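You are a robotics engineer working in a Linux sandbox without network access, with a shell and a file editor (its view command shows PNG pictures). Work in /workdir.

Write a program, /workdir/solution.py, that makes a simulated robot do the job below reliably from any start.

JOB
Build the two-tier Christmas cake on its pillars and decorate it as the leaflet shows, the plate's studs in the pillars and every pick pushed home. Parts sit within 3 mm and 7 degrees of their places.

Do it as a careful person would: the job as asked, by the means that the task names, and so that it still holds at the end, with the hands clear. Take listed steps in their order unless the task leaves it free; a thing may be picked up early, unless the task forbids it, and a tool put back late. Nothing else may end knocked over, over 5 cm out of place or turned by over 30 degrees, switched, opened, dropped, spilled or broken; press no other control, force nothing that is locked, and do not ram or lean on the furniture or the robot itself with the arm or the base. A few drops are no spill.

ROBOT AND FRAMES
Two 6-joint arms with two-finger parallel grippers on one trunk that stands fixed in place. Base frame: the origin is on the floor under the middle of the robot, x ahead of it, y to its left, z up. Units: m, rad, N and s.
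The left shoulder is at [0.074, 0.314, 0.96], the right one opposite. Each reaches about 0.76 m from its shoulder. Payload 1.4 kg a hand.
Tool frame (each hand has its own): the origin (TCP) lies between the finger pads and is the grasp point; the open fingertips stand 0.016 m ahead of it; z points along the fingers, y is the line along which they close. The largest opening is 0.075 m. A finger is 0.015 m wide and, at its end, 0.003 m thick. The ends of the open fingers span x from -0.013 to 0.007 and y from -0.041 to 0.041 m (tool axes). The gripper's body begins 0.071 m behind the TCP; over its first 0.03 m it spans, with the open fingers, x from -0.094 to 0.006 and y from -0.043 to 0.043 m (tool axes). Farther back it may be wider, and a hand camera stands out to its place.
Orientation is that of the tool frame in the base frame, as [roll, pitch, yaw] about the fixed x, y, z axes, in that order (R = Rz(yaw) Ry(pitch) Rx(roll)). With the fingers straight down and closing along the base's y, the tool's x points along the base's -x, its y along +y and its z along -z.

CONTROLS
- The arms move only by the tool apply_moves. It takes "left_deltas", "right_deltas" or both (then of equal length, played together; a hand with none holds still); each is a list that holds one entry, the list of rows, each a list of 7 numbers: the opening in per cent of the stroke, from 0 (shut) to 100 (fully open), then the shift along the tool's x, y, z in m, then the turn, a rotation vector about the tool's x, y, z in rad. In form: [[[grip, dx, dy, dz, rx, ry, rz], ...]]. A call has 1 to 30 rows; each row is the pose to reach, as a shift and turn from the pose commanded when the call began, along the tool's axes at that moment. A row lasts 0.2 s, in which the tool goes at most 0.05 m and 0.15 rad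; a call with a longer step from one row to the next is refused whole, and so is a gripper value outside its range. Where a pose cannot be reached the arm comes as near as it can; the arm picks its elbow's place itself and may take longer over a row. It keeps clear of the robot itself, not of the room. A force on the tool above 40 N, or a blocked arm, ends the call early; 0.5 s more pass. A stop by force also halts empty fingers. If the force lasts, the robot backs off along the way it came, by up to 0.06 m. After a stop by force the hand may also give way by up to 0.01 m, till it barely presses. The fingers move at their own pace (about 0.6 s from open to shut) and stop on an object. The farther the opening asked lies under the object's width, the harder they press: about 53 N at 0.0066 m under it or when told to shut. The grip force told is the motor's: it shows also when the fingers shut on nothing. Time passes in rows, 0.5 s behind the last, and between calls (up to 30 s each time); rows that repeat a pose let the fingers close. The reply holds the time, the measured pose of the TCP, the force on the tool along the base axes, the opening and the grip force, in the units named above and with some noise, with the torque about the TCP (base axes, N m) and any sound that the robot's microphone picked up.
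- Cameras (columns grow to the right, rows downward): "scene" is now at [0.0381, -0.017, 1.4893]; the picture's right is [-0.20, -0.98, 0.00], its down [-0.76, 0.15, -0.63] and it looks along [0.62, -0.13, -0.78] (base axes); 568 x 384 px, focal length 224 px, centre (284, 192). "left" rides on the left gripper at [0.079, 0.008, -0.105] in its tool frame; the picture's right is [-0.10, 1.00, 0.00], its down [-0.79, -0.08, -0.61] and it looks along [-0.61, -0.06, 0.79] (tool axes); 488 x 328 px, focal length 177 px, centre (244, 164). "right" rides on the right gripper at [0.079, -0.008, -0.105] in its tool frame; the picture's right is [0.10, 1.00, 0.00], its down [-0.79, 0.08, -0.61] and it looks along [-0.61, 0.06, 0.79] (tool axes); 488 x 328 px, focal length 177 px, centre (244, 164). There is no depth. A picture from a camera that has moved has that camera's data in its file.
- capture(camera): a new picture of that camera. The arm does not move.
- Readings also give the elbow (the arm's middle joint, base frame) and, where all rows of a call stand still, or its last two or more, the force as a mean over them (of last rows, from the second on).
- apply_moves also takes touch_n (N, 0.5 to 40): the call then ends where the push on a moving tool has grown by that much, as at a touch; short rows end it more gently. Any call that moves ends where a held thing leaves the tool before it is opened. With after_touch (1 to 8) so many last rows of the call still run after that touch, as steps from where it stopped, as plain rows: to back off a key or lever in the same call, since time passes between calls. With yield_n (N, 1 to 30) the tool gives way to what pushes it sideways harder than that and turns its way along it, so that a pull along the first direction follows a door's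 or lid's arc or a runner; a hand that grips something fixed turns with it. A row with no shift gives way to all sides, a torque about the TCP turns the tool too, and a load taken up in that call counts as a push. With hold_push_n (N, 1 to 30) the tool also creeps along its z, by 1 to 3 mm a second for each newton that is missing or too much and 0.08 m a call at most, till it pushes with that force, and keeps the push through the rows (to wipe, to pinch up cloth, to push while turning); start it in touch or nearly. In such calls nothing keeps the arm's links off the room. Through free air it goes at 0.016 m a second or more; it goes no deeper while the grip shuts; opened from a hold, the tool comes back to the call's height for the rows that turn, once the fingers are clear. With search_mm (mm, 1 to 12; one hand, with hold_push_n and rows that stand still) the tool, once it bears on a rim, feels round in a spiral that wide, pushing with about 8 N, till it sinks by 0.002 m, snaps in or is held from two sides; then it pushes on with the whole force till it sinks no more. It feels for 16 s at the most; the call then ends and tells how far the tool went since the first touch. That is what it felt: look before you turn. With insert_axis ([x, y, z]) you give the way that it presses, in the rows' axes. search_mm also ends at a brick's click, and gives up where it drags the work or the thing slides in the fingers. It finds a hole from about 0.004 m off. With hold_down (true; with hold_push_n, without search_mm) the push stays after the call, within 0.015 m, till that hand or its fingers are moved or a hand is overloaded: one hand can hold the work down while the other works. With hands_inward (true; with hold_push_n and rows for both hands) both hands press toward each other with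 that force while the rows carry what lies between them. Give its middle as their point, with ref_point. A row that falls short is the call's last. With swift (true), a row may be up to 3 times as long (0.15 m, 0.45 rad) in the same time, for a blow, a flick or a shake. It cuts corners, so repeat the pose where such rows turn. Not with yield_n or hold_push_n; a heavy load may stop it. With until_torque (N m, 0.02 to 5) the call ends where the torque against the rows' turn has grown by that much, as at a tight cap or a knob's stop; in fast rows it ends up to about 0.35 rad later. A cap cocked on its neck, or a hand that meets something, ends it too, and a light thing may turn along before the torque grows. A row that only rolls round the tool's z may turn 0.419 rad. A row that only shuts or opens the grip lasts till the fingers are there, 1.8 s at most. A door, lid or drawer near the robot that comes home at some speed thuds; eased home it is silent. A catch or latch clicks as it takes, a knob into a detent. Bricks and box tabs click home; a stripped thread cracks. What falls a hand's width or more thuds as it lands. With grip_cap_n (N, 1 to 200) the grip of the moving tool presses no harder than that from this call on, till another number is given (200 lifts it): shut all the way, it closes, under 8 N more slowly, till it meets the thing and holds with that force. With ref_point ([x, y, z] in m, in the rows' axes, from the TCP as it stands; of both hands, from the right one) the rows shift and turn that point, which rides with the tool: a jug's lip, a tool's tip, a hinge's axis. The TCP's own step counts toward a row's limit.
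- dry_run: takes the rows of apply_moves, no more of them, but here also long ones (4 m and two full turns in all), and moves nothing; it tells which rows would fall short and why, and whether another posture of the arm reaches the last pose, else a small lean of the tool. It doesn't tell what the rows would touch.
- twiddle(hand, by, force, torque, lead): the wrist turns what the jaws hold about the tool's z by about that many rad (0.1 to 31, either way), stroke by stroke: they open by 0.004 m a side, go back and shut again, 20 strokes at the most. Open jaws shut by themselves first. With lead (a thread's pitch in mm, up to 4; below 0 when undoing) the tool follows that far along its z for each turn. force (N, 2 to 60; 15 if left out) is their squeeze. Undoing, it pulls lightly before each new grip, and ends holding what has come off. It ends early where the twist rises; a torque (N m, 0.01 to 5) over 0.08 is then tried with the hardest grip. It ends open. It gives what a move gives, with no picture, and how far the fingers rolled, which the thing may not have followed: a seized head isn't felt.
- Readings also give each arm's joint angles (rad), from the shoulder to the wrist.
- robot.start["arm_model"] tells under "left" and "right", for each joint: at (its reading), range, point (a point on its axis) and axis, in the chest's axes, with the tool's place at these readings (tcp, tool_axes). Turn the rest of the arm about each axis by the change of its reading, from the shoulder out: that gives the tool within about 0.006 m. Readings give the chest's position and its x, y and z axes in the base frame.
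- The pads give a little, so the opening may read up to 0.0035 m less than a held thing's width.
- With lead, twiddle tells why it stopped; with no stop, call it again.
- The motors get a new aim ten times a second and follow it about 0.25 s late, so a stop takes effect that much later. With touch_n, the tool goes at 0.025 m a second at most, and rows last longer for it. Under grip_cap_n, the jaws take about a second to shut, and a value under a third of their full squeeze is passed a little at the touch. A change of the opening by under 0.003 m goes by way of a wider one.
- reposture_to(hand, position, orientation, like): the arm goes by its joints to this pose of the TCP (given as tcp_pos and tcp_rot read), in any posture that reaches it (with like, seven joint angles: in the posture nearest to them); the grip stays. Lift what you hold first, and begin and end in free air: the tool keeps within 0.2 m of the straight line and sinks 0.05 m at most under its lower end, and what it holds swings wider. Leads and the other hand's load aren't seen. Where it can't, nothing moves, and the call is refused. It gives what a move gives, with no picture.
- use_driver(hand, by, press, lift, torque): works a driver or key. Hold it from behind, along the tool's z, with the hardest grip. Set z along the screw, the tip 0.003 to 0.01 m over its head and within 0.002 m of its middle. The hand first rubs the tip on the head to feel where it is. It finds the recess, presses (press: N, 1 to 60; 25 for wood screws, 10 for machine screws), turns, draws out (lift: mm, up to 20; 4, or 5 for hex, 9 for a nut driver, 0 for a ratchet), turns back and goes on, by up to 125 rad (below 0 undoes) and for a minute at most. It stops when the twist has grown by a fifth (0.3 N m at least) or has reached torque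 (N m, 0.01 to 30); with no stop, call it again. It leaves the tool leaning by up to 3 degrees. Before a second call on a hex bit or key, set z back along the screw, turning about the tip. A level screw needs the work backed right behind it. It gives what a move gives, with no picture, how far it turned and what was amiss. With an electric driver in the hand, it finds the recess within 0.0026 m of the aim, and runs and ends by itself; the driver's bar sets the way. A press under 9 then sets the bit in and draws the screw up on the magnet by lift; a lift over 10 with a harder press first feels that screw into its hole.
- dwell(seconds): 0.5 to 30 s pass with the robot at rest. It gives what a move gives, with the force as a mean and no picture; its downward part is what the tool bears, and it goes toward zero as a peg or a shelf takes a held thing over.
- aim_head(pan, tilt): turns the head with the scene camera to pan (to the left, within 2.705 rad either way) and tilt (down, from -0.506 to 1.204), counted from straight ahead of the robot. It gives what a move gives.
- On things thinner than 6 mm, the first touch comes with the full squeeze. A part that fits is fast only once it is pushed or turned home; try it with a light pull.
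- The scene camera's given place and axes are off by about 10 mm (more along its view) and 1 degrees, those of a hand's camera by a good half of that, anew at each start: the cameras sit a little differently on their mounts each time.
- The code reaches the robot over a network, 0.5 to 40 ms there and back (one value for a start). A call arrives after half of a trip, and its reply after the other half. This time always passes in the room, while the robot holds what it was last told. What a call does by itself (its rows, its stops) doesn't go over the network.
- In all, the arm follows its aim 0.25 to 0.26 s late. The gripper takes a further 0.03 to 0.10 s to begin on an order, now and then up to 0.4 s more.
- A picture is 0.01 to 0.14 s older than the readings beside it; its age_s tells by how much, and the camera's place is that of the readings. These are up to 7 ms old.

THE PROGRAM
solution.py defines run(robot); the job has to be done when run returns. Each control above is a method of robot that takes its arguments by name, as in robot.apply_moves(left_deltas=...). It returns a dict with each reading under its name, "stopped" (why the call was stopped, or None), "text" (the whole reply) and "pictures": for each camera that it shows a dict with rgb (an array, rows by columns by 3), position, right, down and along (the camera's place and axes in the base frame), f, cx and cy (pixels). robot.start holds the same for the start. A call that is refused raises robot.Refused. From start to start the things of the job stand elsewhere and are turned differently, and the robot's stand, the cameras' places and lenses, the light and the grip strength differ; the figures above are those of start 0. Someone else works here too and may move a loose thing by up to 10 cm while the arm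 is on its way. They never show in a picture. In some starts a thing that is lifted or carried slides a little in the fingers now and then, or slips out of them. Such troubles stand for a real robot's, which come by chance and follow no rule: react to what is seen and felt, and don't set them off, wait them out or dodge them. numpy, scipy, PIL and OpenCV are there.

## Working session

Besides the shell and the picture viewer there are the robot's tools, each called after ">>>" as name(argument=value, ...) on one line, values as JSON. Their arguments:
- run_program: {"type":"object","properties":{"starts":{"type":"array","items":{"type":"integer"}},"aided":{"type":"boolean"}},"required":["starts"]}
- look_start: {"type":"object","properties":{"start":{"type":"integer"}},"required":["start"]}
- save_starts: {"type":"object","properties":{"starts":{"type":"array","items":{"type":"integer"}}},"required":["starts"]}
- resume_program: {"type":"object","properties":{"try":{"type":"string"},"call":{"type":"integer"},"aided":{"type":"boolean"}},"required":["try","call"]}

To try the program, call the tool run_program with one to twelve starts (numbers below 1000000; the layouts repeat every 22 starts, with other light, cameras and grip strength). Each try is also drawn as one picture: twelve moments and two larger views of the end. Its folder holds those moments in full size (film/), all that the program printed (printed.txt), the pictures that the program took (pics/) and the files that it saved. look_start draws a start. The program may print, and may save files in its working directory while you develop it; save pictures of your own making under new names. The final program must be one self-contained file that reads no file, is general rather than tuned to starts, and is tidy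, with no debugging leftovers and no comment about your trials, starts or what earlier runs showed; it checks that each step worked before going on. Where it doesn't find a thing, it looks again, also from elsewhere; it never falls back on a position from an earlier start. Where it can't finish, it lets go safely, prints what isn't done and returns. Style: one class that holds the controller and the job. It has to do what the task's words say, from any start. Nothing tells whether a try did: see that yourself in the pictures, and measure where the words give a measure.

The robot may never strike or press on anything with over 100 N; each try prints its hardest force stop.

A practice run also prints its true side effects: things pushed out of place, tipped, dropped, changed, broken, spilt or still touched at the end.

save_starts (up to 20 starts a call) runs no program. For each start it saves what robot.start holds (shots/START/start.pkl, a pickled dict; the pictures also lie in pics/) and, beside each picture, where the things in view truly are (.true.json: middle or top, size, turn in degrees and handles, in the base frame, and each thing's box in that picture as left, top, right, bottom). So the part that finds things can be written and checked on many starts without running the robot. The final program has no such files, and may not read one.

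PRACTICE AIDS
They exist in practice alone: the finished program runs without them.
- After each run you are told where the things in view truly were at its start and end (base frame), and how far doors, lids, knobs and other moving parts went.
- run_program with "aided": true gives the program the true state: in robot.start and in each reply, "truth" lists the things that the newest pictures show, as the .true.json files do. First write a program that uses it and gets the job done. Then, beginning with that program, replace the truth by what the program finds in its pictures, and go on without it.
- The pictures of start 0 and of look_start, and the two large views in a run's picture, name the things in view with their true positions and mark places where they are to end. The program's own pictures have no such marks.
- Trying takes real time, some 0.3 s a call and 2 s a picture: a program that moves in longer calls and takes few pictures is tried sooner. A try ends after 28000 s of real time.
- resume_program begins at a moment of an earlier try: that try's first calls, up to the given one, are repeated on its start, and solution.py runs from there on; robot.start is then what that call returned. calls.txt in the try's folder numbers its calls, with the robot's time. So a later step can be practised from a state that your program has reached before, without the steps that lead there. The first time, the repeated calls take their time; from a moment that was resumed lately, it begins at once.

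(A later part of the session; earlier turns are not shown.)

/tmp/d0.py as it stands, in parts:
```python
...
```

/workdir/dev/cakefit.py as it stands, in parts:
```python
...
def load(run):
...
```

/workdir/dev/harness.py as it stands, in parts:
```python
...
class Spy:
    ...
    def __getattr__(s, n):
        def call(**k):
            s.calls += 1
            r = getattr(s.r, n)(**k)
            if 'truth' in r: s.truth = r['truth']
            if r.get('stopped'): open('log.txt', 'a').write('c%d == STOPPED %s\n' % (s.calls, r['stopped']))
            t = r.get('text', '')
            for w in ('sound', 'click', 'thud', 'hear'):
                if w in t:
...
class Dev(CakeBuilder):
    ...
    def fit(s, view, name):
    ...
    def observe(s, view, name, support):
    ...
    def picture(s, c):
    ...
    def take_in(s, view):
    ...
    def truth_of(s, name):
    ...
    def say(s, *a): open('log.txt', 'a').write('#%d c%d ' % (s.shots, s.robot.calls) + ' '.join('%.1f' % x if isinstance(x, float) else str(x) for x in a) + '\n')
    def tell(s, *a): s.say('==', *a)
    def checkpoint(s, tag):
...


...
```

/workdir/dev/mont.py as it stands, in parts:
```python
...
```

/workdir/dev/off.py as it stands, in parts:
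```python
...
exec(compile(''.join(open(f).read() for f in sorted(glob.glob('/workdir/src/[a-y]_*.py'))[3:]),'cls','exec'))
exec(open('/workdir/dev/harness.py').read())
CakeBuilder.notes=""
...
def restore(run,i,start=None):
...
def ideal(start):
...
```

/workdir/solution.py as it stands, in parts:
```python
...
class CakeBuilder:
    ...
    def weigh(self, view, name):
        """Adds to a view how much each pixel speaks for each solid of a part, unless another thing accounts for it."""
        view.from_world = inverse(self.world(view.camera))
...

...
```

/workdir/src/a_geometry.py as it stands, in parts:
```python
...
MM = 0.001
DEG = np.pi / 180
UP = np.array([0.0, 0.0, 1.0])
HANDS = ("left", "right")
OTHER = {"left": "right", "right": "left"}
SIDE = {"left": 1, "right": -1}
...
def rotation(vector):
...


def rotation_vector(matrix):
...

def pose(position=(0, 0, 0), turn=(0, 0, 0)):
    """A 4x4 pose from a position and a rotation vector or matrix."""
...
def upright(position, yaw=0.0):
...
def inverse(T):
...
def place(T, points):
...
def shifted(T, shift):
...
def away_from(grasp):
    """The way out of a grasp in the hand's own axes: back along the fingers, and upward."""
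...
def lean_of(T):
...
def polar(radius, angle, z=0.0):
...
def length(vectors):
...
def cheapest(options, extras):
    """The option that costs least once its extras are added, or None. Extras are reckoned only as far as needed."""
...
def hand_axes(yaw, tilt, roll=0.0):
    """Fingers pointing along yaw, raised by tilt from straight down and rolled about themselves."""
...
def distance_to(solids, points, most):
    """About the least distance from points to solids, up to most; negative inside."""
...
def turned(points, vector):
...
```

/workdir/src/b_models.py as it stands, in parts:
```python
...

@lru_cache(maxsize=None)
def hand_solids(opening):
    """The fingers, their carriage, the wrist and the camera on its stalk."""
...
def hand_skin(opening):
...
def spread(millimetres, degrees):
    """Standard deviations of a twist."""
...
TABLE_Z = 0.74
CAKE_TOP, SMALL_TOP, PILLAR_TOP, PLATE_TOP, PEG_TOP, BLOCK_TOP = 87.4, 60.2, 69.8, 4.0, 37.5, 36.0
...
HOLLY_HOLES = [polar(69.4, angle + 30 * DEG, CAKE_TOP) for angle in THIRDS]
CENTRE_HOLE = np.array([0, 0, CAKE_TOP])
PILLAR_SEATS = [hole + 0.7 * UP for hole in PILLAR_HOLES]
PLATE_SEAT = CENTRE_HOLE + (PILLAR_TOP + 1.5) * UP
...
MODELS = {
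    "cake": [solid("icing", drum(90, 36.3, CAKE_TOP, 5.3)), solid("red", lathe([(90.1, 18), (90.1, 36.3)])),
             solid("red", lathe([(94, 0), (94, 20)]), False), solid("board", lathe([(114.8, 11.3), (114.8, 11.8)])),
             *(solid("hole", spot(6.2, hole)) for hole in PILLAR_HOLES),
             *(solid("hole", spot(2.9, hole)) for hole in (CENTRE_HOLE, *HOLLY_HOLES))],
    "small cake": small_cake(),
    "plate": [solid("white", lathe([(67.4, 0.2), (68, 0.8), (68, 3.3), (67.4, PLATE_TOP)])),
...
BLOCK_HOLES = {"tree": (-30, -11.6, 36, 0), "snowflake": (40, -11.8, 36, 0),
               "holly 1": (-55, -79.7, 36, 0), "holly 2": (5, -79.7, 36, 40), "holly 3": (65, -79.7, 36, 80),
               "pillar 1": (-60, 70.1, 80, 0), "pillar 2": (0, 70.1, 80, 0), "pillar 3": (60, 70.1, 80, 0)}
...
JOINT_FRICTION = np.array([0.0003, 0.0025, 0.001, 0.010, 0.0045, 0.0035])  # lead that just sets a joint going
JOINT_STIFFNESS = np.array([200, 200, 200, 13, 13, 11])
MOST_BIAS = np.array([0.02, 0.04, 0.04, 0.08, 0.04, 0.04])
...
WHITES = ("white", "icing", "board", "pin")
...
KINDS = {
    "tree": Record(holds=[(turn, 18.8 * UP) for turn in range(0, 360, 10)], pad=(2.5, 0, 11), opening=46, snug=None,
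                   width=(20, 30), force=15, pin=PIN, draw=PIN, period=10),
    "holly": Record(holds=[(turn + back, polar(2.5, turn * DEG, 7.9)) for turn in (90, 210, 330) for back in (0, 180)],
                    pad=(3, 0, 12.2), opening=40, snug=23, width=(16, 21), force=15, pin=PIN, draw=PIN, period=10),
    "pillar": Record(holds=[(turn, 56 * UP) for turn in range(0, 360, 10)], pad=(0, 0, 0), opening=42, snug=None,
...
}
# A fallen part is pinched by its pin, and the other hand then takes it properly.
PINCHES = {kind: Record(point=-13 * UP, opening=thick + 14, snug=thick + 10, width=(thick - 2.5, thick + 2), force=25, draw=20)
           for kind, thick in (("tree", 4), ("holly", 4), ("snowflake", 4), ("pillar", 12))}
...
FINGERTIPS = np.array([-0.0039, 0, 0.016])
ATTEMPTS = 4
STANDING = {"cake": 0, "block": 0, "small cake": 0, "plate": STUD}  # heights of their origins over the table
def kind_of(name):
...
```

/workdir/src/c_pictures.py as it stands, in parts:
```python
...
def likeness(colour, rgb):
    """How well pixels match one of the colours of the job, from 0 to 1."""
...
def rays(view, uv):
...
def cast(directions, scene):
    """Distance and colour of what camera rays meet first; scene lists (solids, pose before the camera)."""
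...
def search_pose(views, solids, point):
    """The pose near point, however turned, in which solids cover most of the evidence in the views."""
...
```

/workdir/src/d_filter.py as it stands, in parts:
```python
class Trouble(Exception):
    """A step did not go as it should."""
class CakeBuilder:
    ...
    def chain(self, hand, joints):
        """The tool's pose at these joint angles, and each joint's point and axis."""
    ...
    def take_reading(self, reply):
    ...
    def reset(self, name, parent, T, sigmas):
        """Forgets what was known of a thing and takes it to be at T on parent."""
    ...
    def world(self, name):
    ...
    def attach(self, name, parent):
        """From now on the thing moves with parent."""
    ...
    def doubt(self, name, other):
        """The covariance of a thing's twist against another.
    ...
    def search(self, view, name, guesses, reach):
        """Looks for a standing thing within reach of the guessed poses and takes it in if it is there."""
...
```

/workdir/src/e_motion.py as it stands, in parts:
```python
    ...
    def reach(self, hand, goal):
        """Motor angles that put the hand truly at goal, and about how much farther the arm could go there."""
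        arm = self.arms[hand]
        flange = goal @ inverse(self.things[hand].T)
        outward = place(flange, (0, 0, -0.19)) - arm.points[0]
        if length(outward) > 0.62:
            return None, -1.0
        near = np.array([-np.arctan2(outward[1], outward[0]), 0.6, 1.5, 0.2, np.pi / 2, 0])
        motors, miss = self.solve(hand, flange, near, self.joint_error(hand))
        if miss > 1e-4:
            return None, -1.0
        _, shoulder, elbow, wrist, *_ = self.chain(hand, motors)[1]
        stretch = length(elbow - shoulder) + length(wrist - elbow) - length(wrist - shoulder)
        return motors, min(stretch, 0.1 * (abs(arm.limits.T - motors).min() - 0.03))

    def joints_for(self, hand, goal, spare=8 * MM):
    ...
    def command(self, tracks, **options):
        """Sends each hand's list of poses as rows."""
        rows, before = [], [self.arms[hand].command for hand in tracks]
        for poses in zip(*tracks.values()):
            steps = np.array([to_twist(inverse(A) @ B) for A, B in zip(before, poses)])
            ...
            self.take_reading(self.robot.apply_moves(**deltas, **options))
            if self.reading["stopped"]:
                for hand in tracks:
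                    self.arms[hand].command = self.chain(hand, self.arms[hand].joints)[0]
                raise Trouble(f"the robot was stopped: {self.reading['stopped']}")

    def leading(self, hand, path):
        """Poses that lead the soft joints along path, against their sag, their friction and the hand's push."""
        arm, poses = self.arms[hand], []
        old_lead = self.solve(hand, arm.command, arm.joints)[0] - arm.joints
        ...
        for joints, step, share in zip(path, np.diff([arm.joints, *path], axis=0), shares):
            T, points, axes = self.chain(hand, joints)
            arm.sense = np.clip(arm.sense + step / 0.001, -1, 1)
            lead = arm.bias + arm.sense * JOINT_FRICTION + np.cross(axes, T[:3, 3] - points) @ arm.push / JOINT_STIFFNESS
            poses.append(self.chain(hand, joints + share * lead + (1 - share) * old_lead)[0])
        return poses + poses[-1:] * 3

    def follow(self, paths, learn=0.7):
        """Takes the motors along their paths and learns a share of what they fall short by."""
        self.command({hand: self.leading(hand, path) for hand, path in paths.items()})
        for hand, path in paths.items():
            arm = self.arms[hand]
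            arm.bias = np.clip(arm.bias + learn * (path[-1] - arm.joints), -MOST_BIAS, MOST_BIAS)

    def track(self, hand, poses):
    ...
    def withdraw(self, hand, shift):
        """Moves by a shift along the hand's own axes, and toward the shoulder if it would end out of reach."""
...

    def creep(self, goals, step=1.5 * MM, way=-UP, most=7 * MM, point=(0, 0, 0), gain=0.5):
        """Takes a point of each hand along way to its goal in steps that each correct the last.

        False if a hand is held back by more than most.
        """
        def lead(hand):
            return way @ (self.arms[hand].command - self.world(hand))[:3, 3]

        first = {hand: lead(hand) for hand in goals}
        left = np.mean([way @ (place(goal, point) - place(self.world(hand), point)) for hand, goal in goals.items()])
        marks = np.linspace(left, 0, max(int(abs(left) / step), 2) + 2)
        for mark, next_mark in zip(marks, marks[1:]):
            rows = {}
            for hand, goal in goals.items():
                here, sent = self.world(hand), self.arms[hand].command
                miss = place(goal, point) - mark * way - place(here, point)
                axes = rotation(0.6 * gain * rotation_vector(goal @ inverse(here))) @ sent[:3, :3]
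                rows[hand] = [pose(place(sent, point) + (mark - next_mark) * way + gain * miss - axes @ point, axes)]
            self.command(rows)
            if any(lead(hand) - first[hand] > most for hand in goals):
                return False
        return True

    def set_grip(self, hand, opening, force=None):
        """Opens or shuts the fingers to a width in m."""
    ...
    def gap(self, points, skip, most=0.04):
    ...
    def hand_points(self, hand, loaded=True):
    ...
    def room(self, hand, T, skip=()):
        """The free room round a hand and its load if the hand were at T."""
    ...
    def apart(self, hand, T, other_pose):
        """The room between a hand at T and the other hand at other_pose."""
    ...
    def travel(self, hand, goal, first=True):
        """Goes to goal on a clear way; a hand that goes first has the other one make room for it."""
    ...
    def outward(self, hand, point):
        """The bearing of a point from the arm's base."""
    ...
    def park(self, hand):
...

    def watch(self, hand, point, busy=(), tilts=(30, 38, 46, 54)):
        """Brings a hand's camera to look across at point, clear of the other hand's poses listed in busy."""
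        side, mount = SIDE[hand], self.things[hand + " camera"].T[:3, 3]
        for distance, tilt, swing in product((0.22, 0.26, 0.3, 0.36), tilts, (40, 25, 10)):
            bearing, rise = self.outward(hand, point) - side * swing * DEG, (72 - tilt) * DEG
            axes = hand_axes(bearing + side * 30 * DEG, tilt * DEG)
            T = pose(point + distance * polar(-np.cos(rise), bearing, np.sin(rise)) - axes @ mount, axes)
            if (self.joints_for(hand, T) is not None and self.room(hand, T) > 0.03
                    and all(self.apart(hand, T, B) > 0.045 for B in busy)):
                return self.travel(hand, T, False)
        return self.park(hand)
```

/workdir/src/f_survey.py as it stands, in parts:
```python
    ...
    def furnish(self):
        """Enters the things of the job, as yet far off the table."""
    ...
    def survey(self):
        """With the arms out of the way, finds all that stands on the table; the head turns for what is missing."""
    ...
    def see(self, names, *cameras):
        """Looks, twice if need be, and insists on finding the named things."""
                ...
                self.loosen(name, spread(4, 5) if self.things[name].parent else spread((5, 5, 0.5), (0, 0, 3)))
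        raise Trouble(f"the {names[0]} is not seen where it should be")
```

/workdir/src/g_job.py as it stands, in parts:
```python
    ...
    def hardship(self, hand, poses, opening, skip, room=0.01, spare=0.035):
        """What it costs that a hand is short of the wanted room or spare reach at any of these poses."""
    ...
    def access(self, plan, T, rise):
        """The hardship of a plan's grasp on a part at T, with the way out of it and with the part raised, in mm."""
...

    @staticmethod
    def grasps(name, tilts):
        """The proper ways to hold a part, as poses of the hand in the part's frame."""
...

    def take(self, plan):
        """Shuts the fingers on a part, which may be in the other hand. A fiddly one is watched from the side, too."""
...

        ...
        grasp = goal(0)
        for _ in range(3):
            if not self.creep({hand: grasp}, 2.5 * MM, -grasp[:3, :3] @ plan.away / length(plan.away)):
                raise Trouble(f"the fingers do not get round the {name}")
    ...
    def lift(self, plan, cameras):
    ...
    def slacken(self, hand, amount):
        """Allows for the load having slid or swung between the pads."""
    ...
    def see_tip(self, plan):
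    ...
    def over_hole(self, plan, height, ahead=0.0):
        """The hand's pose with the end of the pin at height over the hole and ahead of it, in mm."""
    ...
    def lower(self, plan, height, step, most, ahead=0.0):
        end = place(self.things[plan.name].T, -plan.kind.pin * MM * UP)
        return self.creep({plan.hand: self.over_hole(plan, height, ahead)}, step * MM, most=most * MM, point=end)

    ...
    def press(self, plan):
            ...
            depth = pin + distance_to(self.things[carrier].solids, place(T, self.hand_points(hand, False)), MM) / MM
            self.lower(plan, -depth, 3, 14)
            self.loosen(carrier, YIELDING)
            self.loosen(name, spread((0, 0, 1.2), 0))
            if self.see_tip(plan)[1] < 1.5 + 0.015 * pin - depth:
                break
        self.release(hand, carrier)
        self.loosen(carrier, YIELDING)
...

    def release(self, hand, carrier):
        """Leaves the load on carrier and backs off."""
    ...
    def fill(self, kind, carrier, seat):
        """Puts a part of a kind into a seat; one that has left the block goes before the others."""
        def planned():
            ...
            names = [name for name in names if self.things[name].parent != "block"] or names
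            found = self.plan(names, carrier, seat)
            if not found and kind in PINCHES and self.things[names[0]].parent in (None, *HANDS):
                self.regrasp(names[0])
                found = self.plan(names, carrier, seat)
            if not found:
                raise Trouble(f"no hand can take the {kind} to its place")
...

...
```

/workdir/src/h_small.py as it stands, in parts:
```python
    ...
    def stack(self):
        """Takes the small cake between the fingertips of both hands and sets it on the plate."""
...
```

```bash
cd /workdir; cp -r src /tmp/src_bak_052; python3 - <<'E'
def edit(p, *pairs):
    s=open(p).read()
    for a,b in pairs:
        assert s.count(a)==1,(p,a,s.count(a))
        s=s.replace(a,b)
    open(p,'w').write(s)

edit('src/e_motion.py',
('''        """Sends each hand's list of poses as rows."""
        rows, before = [], [self.arms[hand].command for hand in tracks]
''','''        """Sends each hand's list of poses as rows; False if some were out of reach."""
        rows, short, before = [], [], [self.arms[hand].command for hand in tracks]
'''),
('''            if self.reading["stopped"]:
                for hand in tracks:
                    self.arms[hand].command = self.chain(hand, self.arms[hand].joints)[0]
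                raise Trouble(f"the robot was stopped: {self.reading['stopped']}")

    def leading(self, hand, path):
        """Poses that lead the soft joints along path, against their sag, their friction and the hand's push."""
''','''            stop = self.reading["stopped"]
            if stop:
                self.restate(HANDS)
                raise Trouble(f"the robot was {stop}")
            short += [hand for hand in tracks if f"{hand} hand out of reach" in self.reading["text"]]
        self.restate(set(short))
        return not short

    def restate(self, hands):
        """Tells arms outright to stay where they are, since rows count from a command that the robot has changed."""
        for hand in hands:
            arm = self.arms[hand]
            arm.command = self.chain(hand, np.clip(arm.joints + self.lead(hand, arm.joints), *arm.limits.T))[0]
            turn = Rotation.from_matrix(arm.command[:3, :3]).as_euler("xyz")
            try:
                self.take_reading(self.robot.reposture_to(hand=hand, position=arm.command[:3, 3].tolist(),
                                                          orientation=turn.tolist(), like=self.reading[hand + "_joint angles"]))
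            except self.robot.Refused:
                self.tell('REPOSTURE REFUSED', hand)
                arm.command = self.chain(hand, arm.joints)[0]

    def lead(self, hand, joints):
        """How far the motors' aims must be ahead of the soft joints, for their sag, their friction and the hand's push."""
        arm = self.arms[hand]
        T, points, axes = self.chain(hand, joints)
        return arm.bias + arm.sense * JOINT_FRICTION + np.cross(axes, T[:3, 3] - points) @ arm.push / JOINT_STIFFNESS

    def leading(self, hand, path):
        """Poses to command so that the joints go along path."""
'''),
('''            T, points, axes = self.chain(hand, joints)
            arm.sense = np.clip(arm.sense + step / 0.001, -1, 1)
            lead = arm.bias + arm.sense * JOINT_FRICTION + np.cross(axes, T[:3, 3] - points) @ arm.push / JOINT_STIFFNESS
            poses.append(self.chain(hand, joints + share * lead + (1 - share) * old_lead)[0])
''','''            arm.sense = np.clip(arm.sense + step / 0.001, -1, 1)
            poses.append(self.chain(hand, joints + share * self.lead(hand, joints) + (1 - share) * old_lead)[0])
'''),
('''        self.command({hand: self.leading(hand, path) for hand, path in paths.items()})
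        for hand, path in paths.items():
            arm = self.arms[hand]
            arm.bias = np.clip(arm.bias + learn * (path[-1] - arm.joints), -MOST_BIAS, MOST_BIAS)
''','''        if self.command({hand: self.leading(hand, path) for hand, path in paths.items()}):
            for hand, path in paths.items():
                arm = self.arms[hand]
                arm.bias = np.clip(arm.bias + learn * (path[-1] - arm.joints), -MOST_BIAS, MOST_BIAS)

    def relax(self, hand):
        """Stops pushing."""
        self.follow({hand: [self.arms[hand].joints] * 6}, 0.0)
'''),
('''        def lead(hand):
            return way @ (self.arms[hand].command - self.world(hand))[:3, 3]

        first = {hand: lead(hand) for hand in goals}
        left = np.mean([way @ (place(goal, point) - place(self.world(hand), point)) for hand, goal in goals.items()])
        marks = np.linspace(left, 0, max(int(abs(left) / step), 2) + 2)
        for mark, next_mark in zip(marks, marks[1:]):
            rows = {}
            for hand, goal in goals.items():
                here, sent = self.world(hand), self.arms[hand].command
                miss = place(goal, point) - mark * way - place(here, point)
                axes = rotation(0.6 * gain * rotation_vector(goal @ inverse(here))) @ sent[:3, :3]
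                rows[hand] = [pose(place(sent, point) + (mark - next_mark) * way + gain * miss - axes @ point, axes)]
            self.command(rows)
            if any(lead(hand) - first[hand] > most for hand in goals):
                return False
        return True
''','''        arm = self.arms[hand]
        lag = way @ (arm.command - self.world(hand))[:3, 3]
        left = way @ (place(goal, point) - place(self.world(hand), point))
        marks = np.linspace(left, 0, max(int(abs(left) / step), 2) + 2)
        for mark, next_mark in zip(marks, marks[1:]):
            here = self.world(hand)
            shift = (mark - next_mark) * way + 0.5 * (place(goal, point) - mark * way - place(here, point))
            axes = rotation(0.3 * rotation_vector(goal @ inverse(here))) @ arm.command[:3, :3]
            self.command({hand: [pose(place(arm.command, point) + shift - axes @ point, axes)]})
            if way @ (arm.command - self.world(hand))[:3, 3] > lag + most:
                return False
        return True
'''),
('''    def creep(self, goals, step=1.5 * MM, way=-UP, most=7 * MM, point=(0, 0, 0), gain=0.5):
        """Takes a point of each hand along way to its goal in steps that each correct the last.

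        False if a hand is held back by more than most.
''','''    def creep(self, hand, goal, step, way=-UP, most=7 * MM, point=(0, 0, 0)):
        """Takes a point of the hand along way to its goal in steps that each correct the last.

        False if the hand is held back by more than most.
'''),
('''    def watch(self, hand, point, busy=(), tilts=(30, 38, 46, 54)):
        """Brings a hand's camera to look across at point, clear of the other hand's poses listed in busy."""
        side, mount = SIDE[hand], self.things[hand + " camera"].T[:3, 3]
        for distance, tilt, swing in product((0.22, 0.26, 0.3, 0.36), tilts, (40, 25, 10)):
            bearing, rise = self.outward(hand, point) - side * swing * DEG, (72 - tilt) * DEG
            axes = hand_axes(bearing + side * 30 * DEG, tilt * DEG)
            T = pose(point + distance * polar(-np.cos(rise), bearing, np.sin(rise)) - axes @ mount, axes)
            if (self.joints_for(hand, T) is not None and self.room(hand, T) > 0.03
                    and all(self.apart(hand, T, B) > 0.045 for B in busy)):
                return self.travel(hand, T, False)
''','''    def vantages(self, hand, point, tilts, swings):
        """Free poses from which a hand's camera looks at point, the nearest first; it is swung outward by swings."""
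        side, mount = SIDE[hand], self.things[hand + " camera"].T[:3, 3]
        for distance, tilt, swing in product((0.22, 0.26, 0.3, 0.36), tilts, swings):
            bearing, rise = self.outward(hand, point) - side * swing * DEG, (72 - tilt) * DEG
            axes = hand_axes(bearing + side * np.sign(swing) * 30 * DEG, tilt * DEG)
            T = pose(point + distance * polar(-np.cos(rise), bearing, np.sin(rise)) - axes @ mount, axes)
            if self.joints_for(hand, T) is not None and self.room(hand, T) > 0.03:
                yield T

    def watch(self, hand, point, busy=()):
        """Brings a hand's camera to look across at point, clear of the other hand's poses listed in busy."""
        for T in self.vantages(hand, point, (30, 38, 46, 54), (40, 25, 10)):
            if all(self.apart(hand, T, other_pose) > 0.045 for other_pose in busy):
                return self.travel(hand, T, False)
'''))

edit('src/f_survey.py',
('''        raise Trouble(f"the {names[0]} is not seen where it should be")''','''        self.lost = names[0]
        raise Trouble(f"the {names[0]} is not seen where it should be")'''))

s=open('src/g_job.py').read()
a=s.index('    @staticmethod\n    def grasps'); b=s.index('    def take(self, plan)')
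s=s[:a]+'''    def holds(self, name):
        """The ways in which a part can be held, as plans that lack a seat."""
        thing, kind, T = self.things[name], KINDS[kind_of(name)], self.world(name)
        if thing.parent in HANDS:
            return [hold(name, thing.parent, kind, inverse(thing.T))]
        ways = [(hand, grasp, self.askew(hand, T @ grasp)) for tilt in TILTS for grasp in grasps(kind, tilt) for hand in HANDS]
        return [hold(name, hand, kind, grasp, np.pi - lean_of(grasp) + 0.7 * askew ** 2, T)
                for hand, grasp, askew in ways if askew < (65 if thing.parent else 115) * DEG]

    def plan(self, holds, carrier, seat):
        """The best of the holds for filling a seat on carrier, with the best turn of the seat, or None."""
        base, options, known = self.world(carrier), [], {}
        seats = [seat @ pose(turn=spin * DEG * UP) for spin in range(0, 360, holds[0].kind.period)]
        for way, turned_seat in product(holds, seats):
            askew = self.askew(way.hand, base @ turned_seat @ way.grasp)
            if askew < 65 * DEG:
                options.append(Record(**{**vars(way), "cost": way.cost + 0.7 * askew ** 2}, carrier=carrier, seat=turned_seat))

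        def hardships(option):
            ends = [(option.source, option.kind.draw + 15), (base @ option.seat, option.kind.pin + 20)]
            if option.source is None:
                ends = [(shifted(base @ option.seat, 5 * MM * UP), option.kind.pin + 12)]
            for T, rise in ends:
                key = option.hand, (T @ option.grasp).round(4).tobytes()
                if key not in known:
                    known[key] = self.access(option, T, rise)
                yield known[key]

        return cheapest(options, hardships)

'''+s[b:]
open('src/g_job.py','w').write(s)
edit('src/g_job.py',
('self.creep({hand: grasp}, 2.5','self.creep(hand, grasp, 2.5'),
('self.creep({plan.hand: self.over_hole(plan, height, ahead)}, step','self.creep(plan.hand, self.over_hole(plan, height, ahead), step'),
('''        for _ in range(3):
            T = inverse(self.world(carrier)) @ self.over_hole(plan, -pin)''','''        for most in (14, 16, 18):
            T = inverse(self.world(carrier)) @ self.over_hole(plan, -pin)'''),
('self.lower(plan, -depth, 3, 14)','self.lower(plan, -depth, 3, most)'),
('''            if self.see_tip(plan)[1] < 1.5 + 0.015 * pin - depth:
                break
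''','''            over = self.see_tip(plan)[1]
            self.relax(hand)
            if over < 1.5 + 0.02 * pin - depth:
                break
'''),
('''            found = self.plan(names, carrier, seat)
            if not found and kind in PINCHES and self.things[names[0]].parent in (None, *HANDS):
                self.regrasp(names[0])
                found = self.plan(names, carrier, seat)
''','''            found = self.plan([way for name in names for way in self.holds(name)], carrier, seat)
            if not found and kind in PINCHES and self.things[names[0]].parent in (None, *HANDS):
                self.regrasp(names[0], carrier, seat)
                found = self.plan(self.holds(names[0]), carrier, seat)
'''))
edit('src/b_models.py',
('''# A fallen part is pinched''','''TILTS = range(15, 71, 5)
# A fallen part is pinched'''),
('ATTEMPTS = 4','ATTEMPTS = 7'),
('''@lru_cache(maxsize=None)
def part_skin''','''def grasps(kind, tilt):
    """The proper ways to grip a kind of part with the fingers at a tilt, as poses of the hand in the part's frame."""
    for turn, point in kind.holds:
        axes = hand_axes(turn * DEG, tilt * DEG)
        yield pose((point - axes @ kind.pad) * MM, axes)


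def hold(name, hand, kind, grasp, cost=0.0, source=None):
    """A way to hold a part that is to be fetched from source."""
    return Record(name=name, hand=hand, kind=kind, grasp=grasp, away=away_from(grasp), cost=cost, source=source)


@lru_cache(maxsize=None)
def part_skin'''))

edit('dev/harness.py',
("""            for w in ('sound',""","""            for l in t.splitlines():
                if 'reach' in l or 'short' in l: open('log.txt', 'a').write('c%d == REACH %s\\n' % (s.calls, l[:200]))
            if n == 'reposture_to': open('log.txt', 'a').write('c%d == reposture\\n' % s.calls)
            for w in ('sound',"""))
E
cat > src/i_rescue.py <<'E'

    # ------------------------------------------------------------ finding a part that has gone astray

    def weigh(self, view, name):
        """Adds to a view how much each pixel speaks for each solid of a part, unless another thing accounts for it."""
        view.from_world, solids = inverse(self.world(view.camera)), MODELS[kind_of(name)]
        scene = [(thing.solids, view.from_world @ self.world(other)) for other, thing in self.things.items() if other != name]
        height, width = view.image.shape[:2]
        view.depth, shown = (column.reshape(height, width)
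                             for column in cast(rays(view, np.mgrid[:width, :height].T.reshape(-1, 2)), scene))
        evidence = {}
        for colour in {body.colour for body in solids}:
            alike = WHITES if colour in WHITES else (colour,)
            known = cv2.dilate(np.isin(shown, alike).astype("u1"), np.ones((5, 5)))
            evidence[colour] = likeness(alike[0], view.image) * (1 - 0.65 * known) - 0.35
        view.evidence = np.stack([np.zeros((height, width)), *(evidence[body.colour] for body in solids)])
        return view

    def strays(self, view, near):
        """Where over the table a weighed view shows patches of its part's main colour, in order of distance from near."""
        count, labels, sizes, centres = cv2.connectedComponentsWithStats((view.evidence[-1] > 0.05).astype("u1"))
        points = []
        for label in range(1, count):
            depth = np.median(view.depth[labels == label]) - 0.012
            if np.isfinite(depth) and 30 < sizes[label, -1] * (depth / MM / view.focal) ** 2 < 4000:
                points.append(place(inverse(view.from_world), depth * rays(view, centres[[label]])[0]))
        points = [point for point in points if self.table_edge - 0.02 < point[0] < 0.78 and abs(point[1]) < 0.6]
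        return sorted(points, key=lambda point: length(point - near))

    def glance(self, camera, name):
        view = self.picture(camera)
        self.take_in(view)
        return self.weigh(view, name)

    def peer(self, name, point, swings=(40, 25, 10)):
        """A weighed view down at point, with a free line of sight; the scene camera's if no hand has one."""
        for hand in sorted(HANDS, key=lambda hand: -SIDE[hand] * point[1]):
            for T in self.vantages(hand, point, (20, 10, 32, 0), swings):
                if self.gap(np.linspace(point, place(T, self.things[hand + " camera"].T[:3, 3]), 20)[2:], [hand]) > 8 * MM:
                    self.travel(hand, T)
                    return self.glance(hand, name)
        return self.glance("scene", name)

    def try_out(self, view, name, guesses, sigmas):
        """Takes a lost part in at the best of the guesses (parent and pose) if the view bears that out."""
        thing, last = self.things[name], self.world(name)

        def support(guess):
            self.reset(name, *guess, sigmas)
            return (self.fit(view, name) or Record(support=0)).support

        thing.solids = MODELS[kind_of(name)]
        self.reset(name, *max(guesses, key=support), sigmas)
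        found = self.observe(view, name, 0.55)
        self.tell('tried', name, found, self.truth_of(name))
        if not found:
            thing.solids = ()
            self.reset(name, None, last, sigmas)
        return found

    def recognise(self, name, views, point, parent):
        """Whether two views show a part near point, however it is turned."""
        T = views[-1].from_world @ search_pose(views, MODELS[kind_of(name)], point)
        found = self.try_out(views[-1], name, [(views[-1].camera, T)], spread(2, 6))
        self.attach(name, parent)
        return found

    def find_in_hand(self, name, hand):
        self.travel(hand, pose((0.45, 0.12 * SIDE[hand], 1.02), hand_axes(0, 45 * DEG)))
        point = place(self.world(hand), 0.01 * UP)
        self.watch(OTHER[hand], point, [self.world(hand)])
        return self.recognise(name, [self.glance(camera, name) for camera in (OTHER[hand], hand)], point, hand)

    def find_in_hole(self, name, last):
        """Looks into the nearest free hole, where the part may have stayed."""
        holes = [("block", np.array(hole[:3]) * MM) for hole in BLOCK_HOLES.values()]
        holes += [("cake", hole * MM) for hole in (CENTRE_HOLE, *HOLLY_HOLES, *PILLAR_SEATS)]
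        holes += [("small cake", SMALL_TOP * MM * UP)]
        carrier, hole = min(holes, key=lambda hole: length(place(self.world(hole[0]), hole[1]) - last))
        point = place(self.world(carrier), hole + 0.005 * UP)
        if length((point - last)[:2]) > 0.06 or self.gap(point[None], [carrier]) < 2 * MM:
            return False
        guesses = [(carrier, upright(hole, yaw * DEG)) for yaw in range(0, 180, 15)]
        return self.try_out(self.peer(name, point), name, guesses, spread((1, 1, 4), (3, 3, 8)))

    def find_fallen(self, name, last):
        """Scans the table from the head, then from where the part was last and from behind what may hide it."""
        cake, block = (self.world(thing)[:3, 3] for thing in ("cake", "block"))
        hidden = [last, cake + (0.13, 0.06, 0.01), block + (0.12, 0, 0.01), block + (0, 0.15, 0.01), cake + (0.1, -0.13, 0.01)]
        tried = []
        for spot in (None, *hidden):
            view = self.glance("scene", name) if spot is None else self.peer(name, spot)
            for point in self.strays(view, last)[:3]:
                if all(length(point - old) > 0.02 for old in tried):
                    tried.append(point)
                    first = self.peer(name, point)
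                    near = [stray for stray in self.strays(first, point) if length(stray - point) < 0.06]
                    self.say('stray', point * 1e3, [p * 1e3 for p in near])
                    if near and self.recognise(name, [first, self.peer(name, near[0], (-40, -25, -10))], near[0], None):
                        return True
        return False

    def recover(self, name):
        """Finds a part anew, be it in a hand, in a hole or anywhere on the table."""
        holder = self.things[name].parent
        self.things[name].solids = ()
        if holder in HANDS:
            if self.find_in_hand(name, holder):
                return
            self.put_down(holder)
        last = self.world(name)[:3, 3]
        self.attach(name, None)
        if not (self.find_in_hole(name, last) or self.find_fallen(name, last)):
            raise Trouble(f"the {name} cannot be found")

    # ------------------------------------------------------------ getting a proper grip on it

    def plan_pinch(self, name):
        """The best way to pinch a fallen part by its pin."""
        kind, T, options = PINCHES[kind_of(name)], self.world(name), []
        bodies = [body for body in MODELS[kind_of(name)] if body.middle[2] > 0]
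        for hand, tilt, turn, deep in product(HANDS, range(80, 281, 10), range(0, 360, 15), (11, 14)):
            axes = hand_axes(turn * DEG, tilt * DEG)
            grasp = pose((kind.point - axes @ (1.5, 0, deep)) * MM, axes)
            askew, (_, sideways, upward, _) = self.askew(hand, T @ grasp), (T @ grasp)[2]
            if upward < -0.1 and askew < 115 * DEG:
                options.append(Record(name=name, hand=hand, kind=kind, grasp=grasp, away=-UP,
                                      cost=0.3 * (askew ** 2 + sideways ** 2) + 0.1 * (deep - 11)))

        def hardships(option):
            yield 0.0 if distance_to(bodies, place(option.grasp, hand_skin(4)), 0.01) > 2.5 * MM else np.inf
            yield self.access(option, T, kind.draw + 15)

        pinch = cheapest(options, hardships)
        if not pinch:
            raise Trouble(f"no hand can get at the {name}")
        return pinch

    def plan_hand_over(self, name, carrier, seat):
        """How the free hand can take a held part for its seat, with the pose in which it is offered, or None."""
        giver, held, kind = self.things[name].parent, self.things[name].T, KINDS[kind_of(name)]
        taker, turns, options, known = OTHER[giver], Rotation.random(4000, random_state=0).as_matrix(), [], {}
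        meetings = [self.world("cake")[:3, 3] + (-0.05, 0, height) for height in (0.21, 0.27, 0.33)]

        def strain(hand, axes):
            return 3 - np.einsum("ij,nij->n", hand_axes(-SIDE[hand] * 50 * DEG, 60 * DEG), axes)

        for tilt in TILTS:
            seating = self.plan([hold(name, taker, kind, next(grasps(kind, tilt)))], carrier, seat)
            for grasp in grasps(kind, tilt) if seating else ():
                points = [place(held @ grasp @ pose(back * away_from(grasp)), hand_skin(kind.opening)) for back in (0, 0.04)]
                if distance_to(hand_solids(20), np.vstack(points), 0.01) > 3 * MM:
                    strains = 0.2 * (strain(giver, turns) ** 2 + strain(taker, turns @ (held @ grasp)[:3, :3]) ** 2)
                    for index, (count, point) in product(np.argsort(strains)[:12], enumerate(meetings)):
                        options.append(hold(name, taker, kind, grasp, seating.cost + strains[index] + 0.1 * count))
                        options[-1].offer = pose(point, turns[index])

        def hardships(option):
            key = option.offer.tobytes()
            if key not in known:
                known[key] = self.hardship(giver, [option.offer, option.offer @ pose(-0.05 * UP)], 0.02, [name], 0.03, 0.02)
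            yield known[key]
            poses = [option.offer @ held @ option.grasp @ pose(back * option.away) for back in (0, 0.07)]
            yield self.hardship(taker, poses, kind.opening * MM, [name], 0.03, 0.02)

        return cheapest(options, hardships)

    def regrasp(self, name, carrier, seat):
        """Pinches a fallen part by its pin and passes it to the other hand."""
        if self.things[name].parent is None:
            pinch = self.plan_pinch(name)
            self.tell('pinch', pinch.hand, 180 - lean_of(pinch.grasp) / DEG, 'cost', pinch.cost * 100, self.reading['time'])
            self.lift(pinch, self.take(pinch))
        giver, plan = self.things[name].parent, self.plan_hand_over(name, carrier, seat)
        if not plan:
            self.put_down(giver)
            raise Trouble(f"the {name} cannot be passed on")
        self.tell('hand over', 180 - lean_of(plan.grasp) / DEG, 'cost', plan.cost * 100, self.reading['time'])
        self.park(plan.hand)
        self.travel(giver, plan.offer)
        self.slacken(giver, 1)
        cameras = self.take(plan)
        self.set_grip(giver, PINCHES[kind_of(name)].opening * MM)
        self.withdraw(giver, -0.05 * UP)
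        self.slacken(plan.hand, 2)
        self.see([name], *cameras)

    def put_down(self, hand):
        """Lays a hand's load on a free spot of the table."""
        self.park(hand)
        here = self.world(hand)
        drop = place(here, self.hand_points(hand))[:, 2].min() - TABLE_Z - 0.005
        for x, y in product((0.12, 0.18, 0.24, 0.07), np.arange(0.46, 0.05, -0.04)):
            T = pose((self.table_edge + x, SIDE[hand] * y, here[2, 3] - drop), here[:3, :3])
            if self.joints_for(hand, T) is not None and self.room(hand, T, ["table"]) > 0.035:
                self.travel(hand, T)
                return self.release(hand, None)
        raise Trouble("there is no free spot on the table")
E
cat > src/j_order.py <<'E'

    # ------------------------------------------------------------ the order of work, and setbacks

    def back_off(self):
        """Notes what the hands have lost and takes them out of close quarters."""
        for hand, arm in self.arms.items():
            arm.push = np.zeros(3)
            if arm.load:
                self.take_reading(self.robot.dwell(seconds=1))
                if arm.opening < 1.2 * MM:
                    self.tell('LOST', arm.load, self.truth_of(arm.load))
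                    self.attach(arm.load, None)
                    arm.load = None
            if not arm.load and arm.opening < 0.035:
                self.set_grip(hand, 0.044)
            for _ in range(6):
                here = self.world(hand)
                if self.room(hand, here, [*HANDS, *self.fallen()]) > 0.012:
                    break
                self.withdraw(hand, 0.025 * (here[2, :3] if arm.load else away_from(here)))

    def fallen(self):
        return [name for name in BLOCK_HOLES if self.things[name].parent is None]

    def take_stock(self):
        """Clears the hands, finds all that stands on the table, and then each part whose place is in doubt."""
        self.back_off()
        self.survey()
        for name in BLOCK_HOLES:
            if name == self.lost or name in self.fallen():
                self.recover(name)
        self.lost = None

    def persist(self, step, *arguments):
        """Does a step; after a setback it takes stock and begins that step again."""
        for attempt in range(ATTEMPTS):
            try:
                if attempt:
                    self.take_stock()
                return step(*arguments)
            except (Trouble, self.robot.Refused) as trouble:
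                print(f"Setback: {trouble}.")
                self.tell('TROUBLE', trouble, self.reading['time'])
                self.checkpoint('trouble%d' % self.robot.calls)
        raise Trouble("it went wrong too often")

    def size_up(self):
        """Finds all things, and brings each arm into line with the large cake."""
        self.survey()
        for hand in HANDS[::-1]:
            self.watch(hand, place(self.world("cake"), CENTRE_HOLE * MM))
            self.see(["cake"], hand)

    def set_plate(self):
        if self.things["plate"].parent is None:
            self.watch("right", self.world("plate")[:3, 3])
            view = self.picture("right")
            self.take_in(view)
            if not self.search(view, "plate", [self.world("plate")], 0.01):
                raise Trouble("the plate is not seen where it should be")
        self.fill("plate", "cake", pose(PLATE_SEAT * MM))

    def build(self):
        self.furnish()
        self.persist(self.size_up)
        for kind, holes in (("tree", [CENTRE_HOLE]), ("holly", HOLLY_HOLES), ("pillar", PILLAR_SEATS)):
            self.checkpoint(kind)
            for hole in sorted(holes, key=lambda hole: -length(place(self.world("cake"), hole * MM) - self.arms["left"].points[0])):
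                self.persist(self.fill, kind, "cake", pose(hole * MM))
        self.checkpoint('plate')
        self.persist(self.set_plate)
        self.checkpoint('small')
        self.persist(self.survey)
        self.persist(self.stack)
        self.checkpoint('flake')
        self.persist(self.fill, "snowflake", "small cake", pose(SMALL_TOP * MM * UP))
        for hand in HANDS:
            self.park(hand)
E
python3 dev/build.py dev/harness.py /tmp/t7.py; python3 dev/names.py
cat > /tmp/d4.py <<'E'
exec(open('/tmp/d0.py').read())
for kind in sys.argv[1:]:
  for run,d,T in pickle.load(open('/tmp/found_%s.pkl'%kind,'rb')):
    b,v,t=restore(run,d['states'][1]); n=d['name']; b.table_edge=.35; b.reset(n,None,T,spread(1,1)); t0=time.time()
    holes={'tree':[CENTRE_HOLE],'holly':HOLLY_HOLES,'pillar':PILLAR_SEATS}[kind]
    hole=max(holes,key=lambda hole: length(place(b.world("cake"), hole * MM) - b.arms["left"].points[0])); seat=pose(hole*MM)
    msg='%s %s t%d %s'%(run[9:],n,d['truth']['tilt'],d['truth']['centre'])
    p=b.plan(b.holds(n),'cake',seat); msg+=' direct %s %.0fs'%('%s %.2f'%(p.hand,p.cost) if p else '-',time.time()-t0); t0=time.time()
    try:
        q=b.plan_pinch(n); msg+=' pinch %s t%.0f %.2f %.0fs'%(q.hand,180-lean_of(q.grasp)/DEG,q.cost,time.time()-t0); t0=time.time()
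        b.reset(n,q.hand,inverse(q.grasp),spread(1,1)); b.arms[q.hand].load=n
        h=b.plan_hand_over(n,'cake',seat)
        msg+=' over %s %.0fs'%('t%.0f %.2f z%.2f %s %s'%(180-lean_of(h.grasp)/DEG,h.cost,h.offer[2,3],(b.reach(q.hand,h.offer)[0][3:]/DEG).round().astype(int),(b.reach(h.hand,h.offer@b.things[n].T@h.grasp)[0][3:]/DEG).round().astype(int)) if h else '-',time.time()-t0)
    except Trouble as e: msg+=' '+str(e)
    print(msg,flush=True)
E
(timeout 550 python3 /tmp/d4.py tree pillar > /tmp/d4a.txt 2>&1 &) ; timeout 550 python3 /tmp/d4.py holly > /tmp/d4b.txt 2>&1; cat /tmp/d4a.txt /tmp/d4b.txt
```

```text
undefined set()
self.? set()
unused {'__getattr__', 'resumed', 'felt', 'run'}
1 tree t102 [0.589, -0.043, 0.84] direct - 1s pinch left t180 0.00 0s over t45 0.71 z1.07 [-64  49  31] [-65  26  80] 6s
2 tree t102 [0.716, 0.111, 0.753] direct - 0s no hand can get at the tree
3 tree t102 [0.538, 0.219, 0.789] direct - 3s pinch left t110 0.81 2s over - 25s
4 tree t102 [0.652, 0.129, 0.753] direct - 0s pinch left t130 0.42 2s over t30 0.07 z0.95 [-49  63 -29] [-5 24  1] 2s
5 tree t102 [0.543, 0.085, 0.753] direct - 1s pinch right t140 0.21 2s over t45 0.09 z0.95 [-69  36   1] [-19  38  23] 1s
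6 tree t102 [0.614, 0.144, 0.788] direct - 0s pinch left t150 0.25 2s over t45 0.14 z0.95 [-64  51   8] [16 25 18] 2s
8 tree t102 [0.603, 0.173, 0.789] direct - 0s pinch left t150 0.26 1s over t55 0.19 z0.95 [-65  77 -13] [-25  23  41] 2s
9 tree t102 [0.611, 0.2, 0.789] direct - 2s no hand can get at the tree
12 tree t102 [0.608, 0.131, 0.752] direct - 6s no hand can get at the tree
13 tree t102 [0.553, 0.262, 0.789] direct - 2s pinch left t130 0.61 2s over t55 0.06 z0.95 [-62  69  -1] [12 38 14] 1s
1 pillar 1 t89 [0.564, 0.129, 0.751] direct - 4s no hand can get at the pillar 1
2 pillar 1 t89 [0.361, -0.052, 0.751] direct left 1.72 8s pinch left t90 0.93 1s over - 7s
5 pillar 2 t96 [0.515, 0.316, 0.787] direct left 2.33 4s pinch left t90 0.62 1s over - 14s
6 pillar 2 t89 [0.605, 0.033, 0.838] direct - 2s pinch left t120 0.02 0s over t65 0.04 z0.95 [-58  76  -7] [-2 42 12] 1s
8 pillar 1 t89 [0.705, 0.093, 0.751] direct - 0s pinch left t140 0.08 1s over t55 0.11 z0.95 [-64  84  -6] [17 23 14] 2s
13 pillar 3 t106 [0.583, 0.163, 0.77] direct - 4s pinch left t80 0.47 1s over - 5s
1 holly 2 t180 [0.465, 0.247, 0.793] direct - 0s pinch left t180 0.00 0s over t50 0.88 z1.07 [-62  62   5] [-65  23  85] 3s
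1 holly 3 t129 [0.59, 0.166, 0.759] direct - 0s pinch left t170 0.00 0s over t65 1.53 z1.07 [-74  76  27] [-27  35  76] 5s
1 holly 1 t136 [0.553, 0.147, 0.758] direct - 0s pinch left t110 0.13 1s over - 8s
2 holly 2 t180 [0.484, 0.054, 0.757] direct - 0s pinch right t140 0.00 0s over - 1s
3 holly 3 t117 [0.504, 0.007, 0.84] direct - 0s pinch left t150 0.05 0s over t25 0.31 z1.01 [-63  42  -2] [25 25 -1] 2s
3 holly 1 t136 [0.479, 0.178, 0.794] direct - 0s pinch right t180 0.02 0s over - 5s
3 holly 2 t180 [0.555, 0.099, 0.757] direct - 0s pinch left t150 0.01 0s over - 8s
4 holly 2 t59 [0.471, 0.212, 0.788] direct left 3.15 3s no hand can get at the holly 2
4 holly 1 t117 [0.503, 0.207, 0.794] direct - 0s pinch left t170 0.16 0s over t40 0.63 z1.07 [-66  38  32] [-36  26  57] 3s
4 holly 3 t180 [0.562, -0.018, 0.844] direct - 0s pinch left t130 0.00 0s over - 8s
5 holly 1 t59 [0.444, 0.274, 0.784] direct left 4.05 3s pinch left t80 1.04 2s over - 8s
5 holly 2 t107 [0.45, 0.285, 0.789] direct left 3.98 1s pinch left t120 0.45 2s over - 9s
5 holly 3 t180 [0.392, -0.074, 0.757] direct - 1s pinch right t170 0.00 0s over - 4s
6 holly 1 t180 [0.515, 0.269, 0.793] direct - 0s pinch left t170 0.00 0s over t60 1.32 z1.07 [-71  70  12] [ 5 27 63] 4s
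6 holly 2 t180 [0.537, 0.198, 0.793] direct - 0s pinch left t150 0.00 0s over - 6s
6 holly 3 t136 [0.492, 0.006, 0.755] direct - 0s pinch left t180 0.06 0s over t45 0.89 z1.07 [-56  43  28] [-63  24  83] 3s
8 holly 2 t107 [0.434, 0.066, 0.753] direct - 0s pinch left t130 0.10 0s over t70 0.17 z0.95 [-64  56  18] [-18  36  23] 2s
8 holly 1 t180 [0.467, 0.223, 0.793] direct - 0s pinch right t110 0.00 0s over - 5s
8 holly 3 t180 [0.597, -0.019, 0.844] direct - 0s pinch right t130 0.00 0s over - 5s
9 holly 1 t180 [0.635, 0.084, 0.757] direct - 0s pinch left t120 0.08 1s over - 8s
9 holly 2 t107 [0.43, -0.175, 0.753] direct - 0s pinch right t130 0.04 0s over t70 0.48 z0.95 [-63  37  -1] [-56  54  34] 2s
9 holly 3 t172 [0.629, 0.099, 0.758] direct - 0s no hand can get at the holly 3
12 holly 3 t136 [0.535, 0.115, 0.758] direct - 0s pinch right t180 0.03 0s over - 3s
12 holly 1 t180 [0.443, 0.093, 0.757] direct - 0s pinch left t180 0.00 0s over t40 1.13 z1.07 [-57  45  32] [-65  19  88] 4s
12 holly 2 t180 [0.535, 0.152, 0.757] direct - 0s pinch right t130 0.10 2s over - 4s
13 holly 2 t136 [0.473, 0.256, 0.791] direct - 0s pinch left t160 0.00 0s over t50 0.46 z0.95 [-69  44  16] [-19  36  49] 2s
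13 holly 1 t136 [0.526, 0.112, 0.759] direct - 0s pinch right t90 0.03 0s over - 3s
13 holly 3 t180 [0.465, 0.174, 0.757] direct - 0s pinch right t140 0.00 0s over - 5s
```

```bash
cd /workdir; cat > /tmp/g4.py <<'E'
exec(open('/workdir/dev/off.py').read())
np.set_printoptions(formatter={'float': lambda x: '%.4f' % x})
b=ideal(0)
for h in HANDS:
    T,p,a=b.chain(h,np.array([0,0,np.pi/2,0,np.pi/2,0])); print(h); print(T); print(np.c_[p,a])
E
python3 /tmp/g4.py
```

```text
left
[[0.0001 0.0001 1.0000 0.5654]
 [-0.0000 1.0000 -0.0001 0.2999]
 [-1.0000 -0.0000 0.0001 1.2400]
 [0.0000 0.0000 0.0000 1.0000]]
[[0.0600 0.3000 0.9191 0.0000 0.0000 -1.0000]
 [0.0800 0.3000 0.9600 0.0001 1.0000 0.0000]
 [0.0800 0.2999 1.2240 0.0001 1.0000 -0.0000]
 [0.3250 0.3000 1.2840 0.0001 1.0000 -0.0000]
 [0.3990 0.3000 1.3235 -0.0001 0.0000 1.0000]
 [0.4343 0.3000 1.2840 -1.0000 0.0001 -0.0001]]
right
[[-0.0001 -0.0000 1.0000 0.5654]
 [0.0001 1.0000 0.0000 -0.3000]
 [-1.0000 0.0001 -0.0001 1.2400]
 [0.0000 0.0000 0.0000 1.0000]]
[[0.0600 -0.3000 0.9191 0.0000 0.0000 1.0000]
 [0.0800 -0.2999 0.9600 0.0000 1.0000 0.0000]
 [0.0800 -0.3000 1.2240 0.0000 1.0000 0.0000]
 [0.3250 -0.2999 1.2840 0.0000 1.0000 0.0000]
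 [0.3990 -0.3000 1.3235 -0.0001 0.0000 -1.0000]
 [0.4343 -0.3000 1.2839 1.0000 -0.0000 -0.0001]]
```

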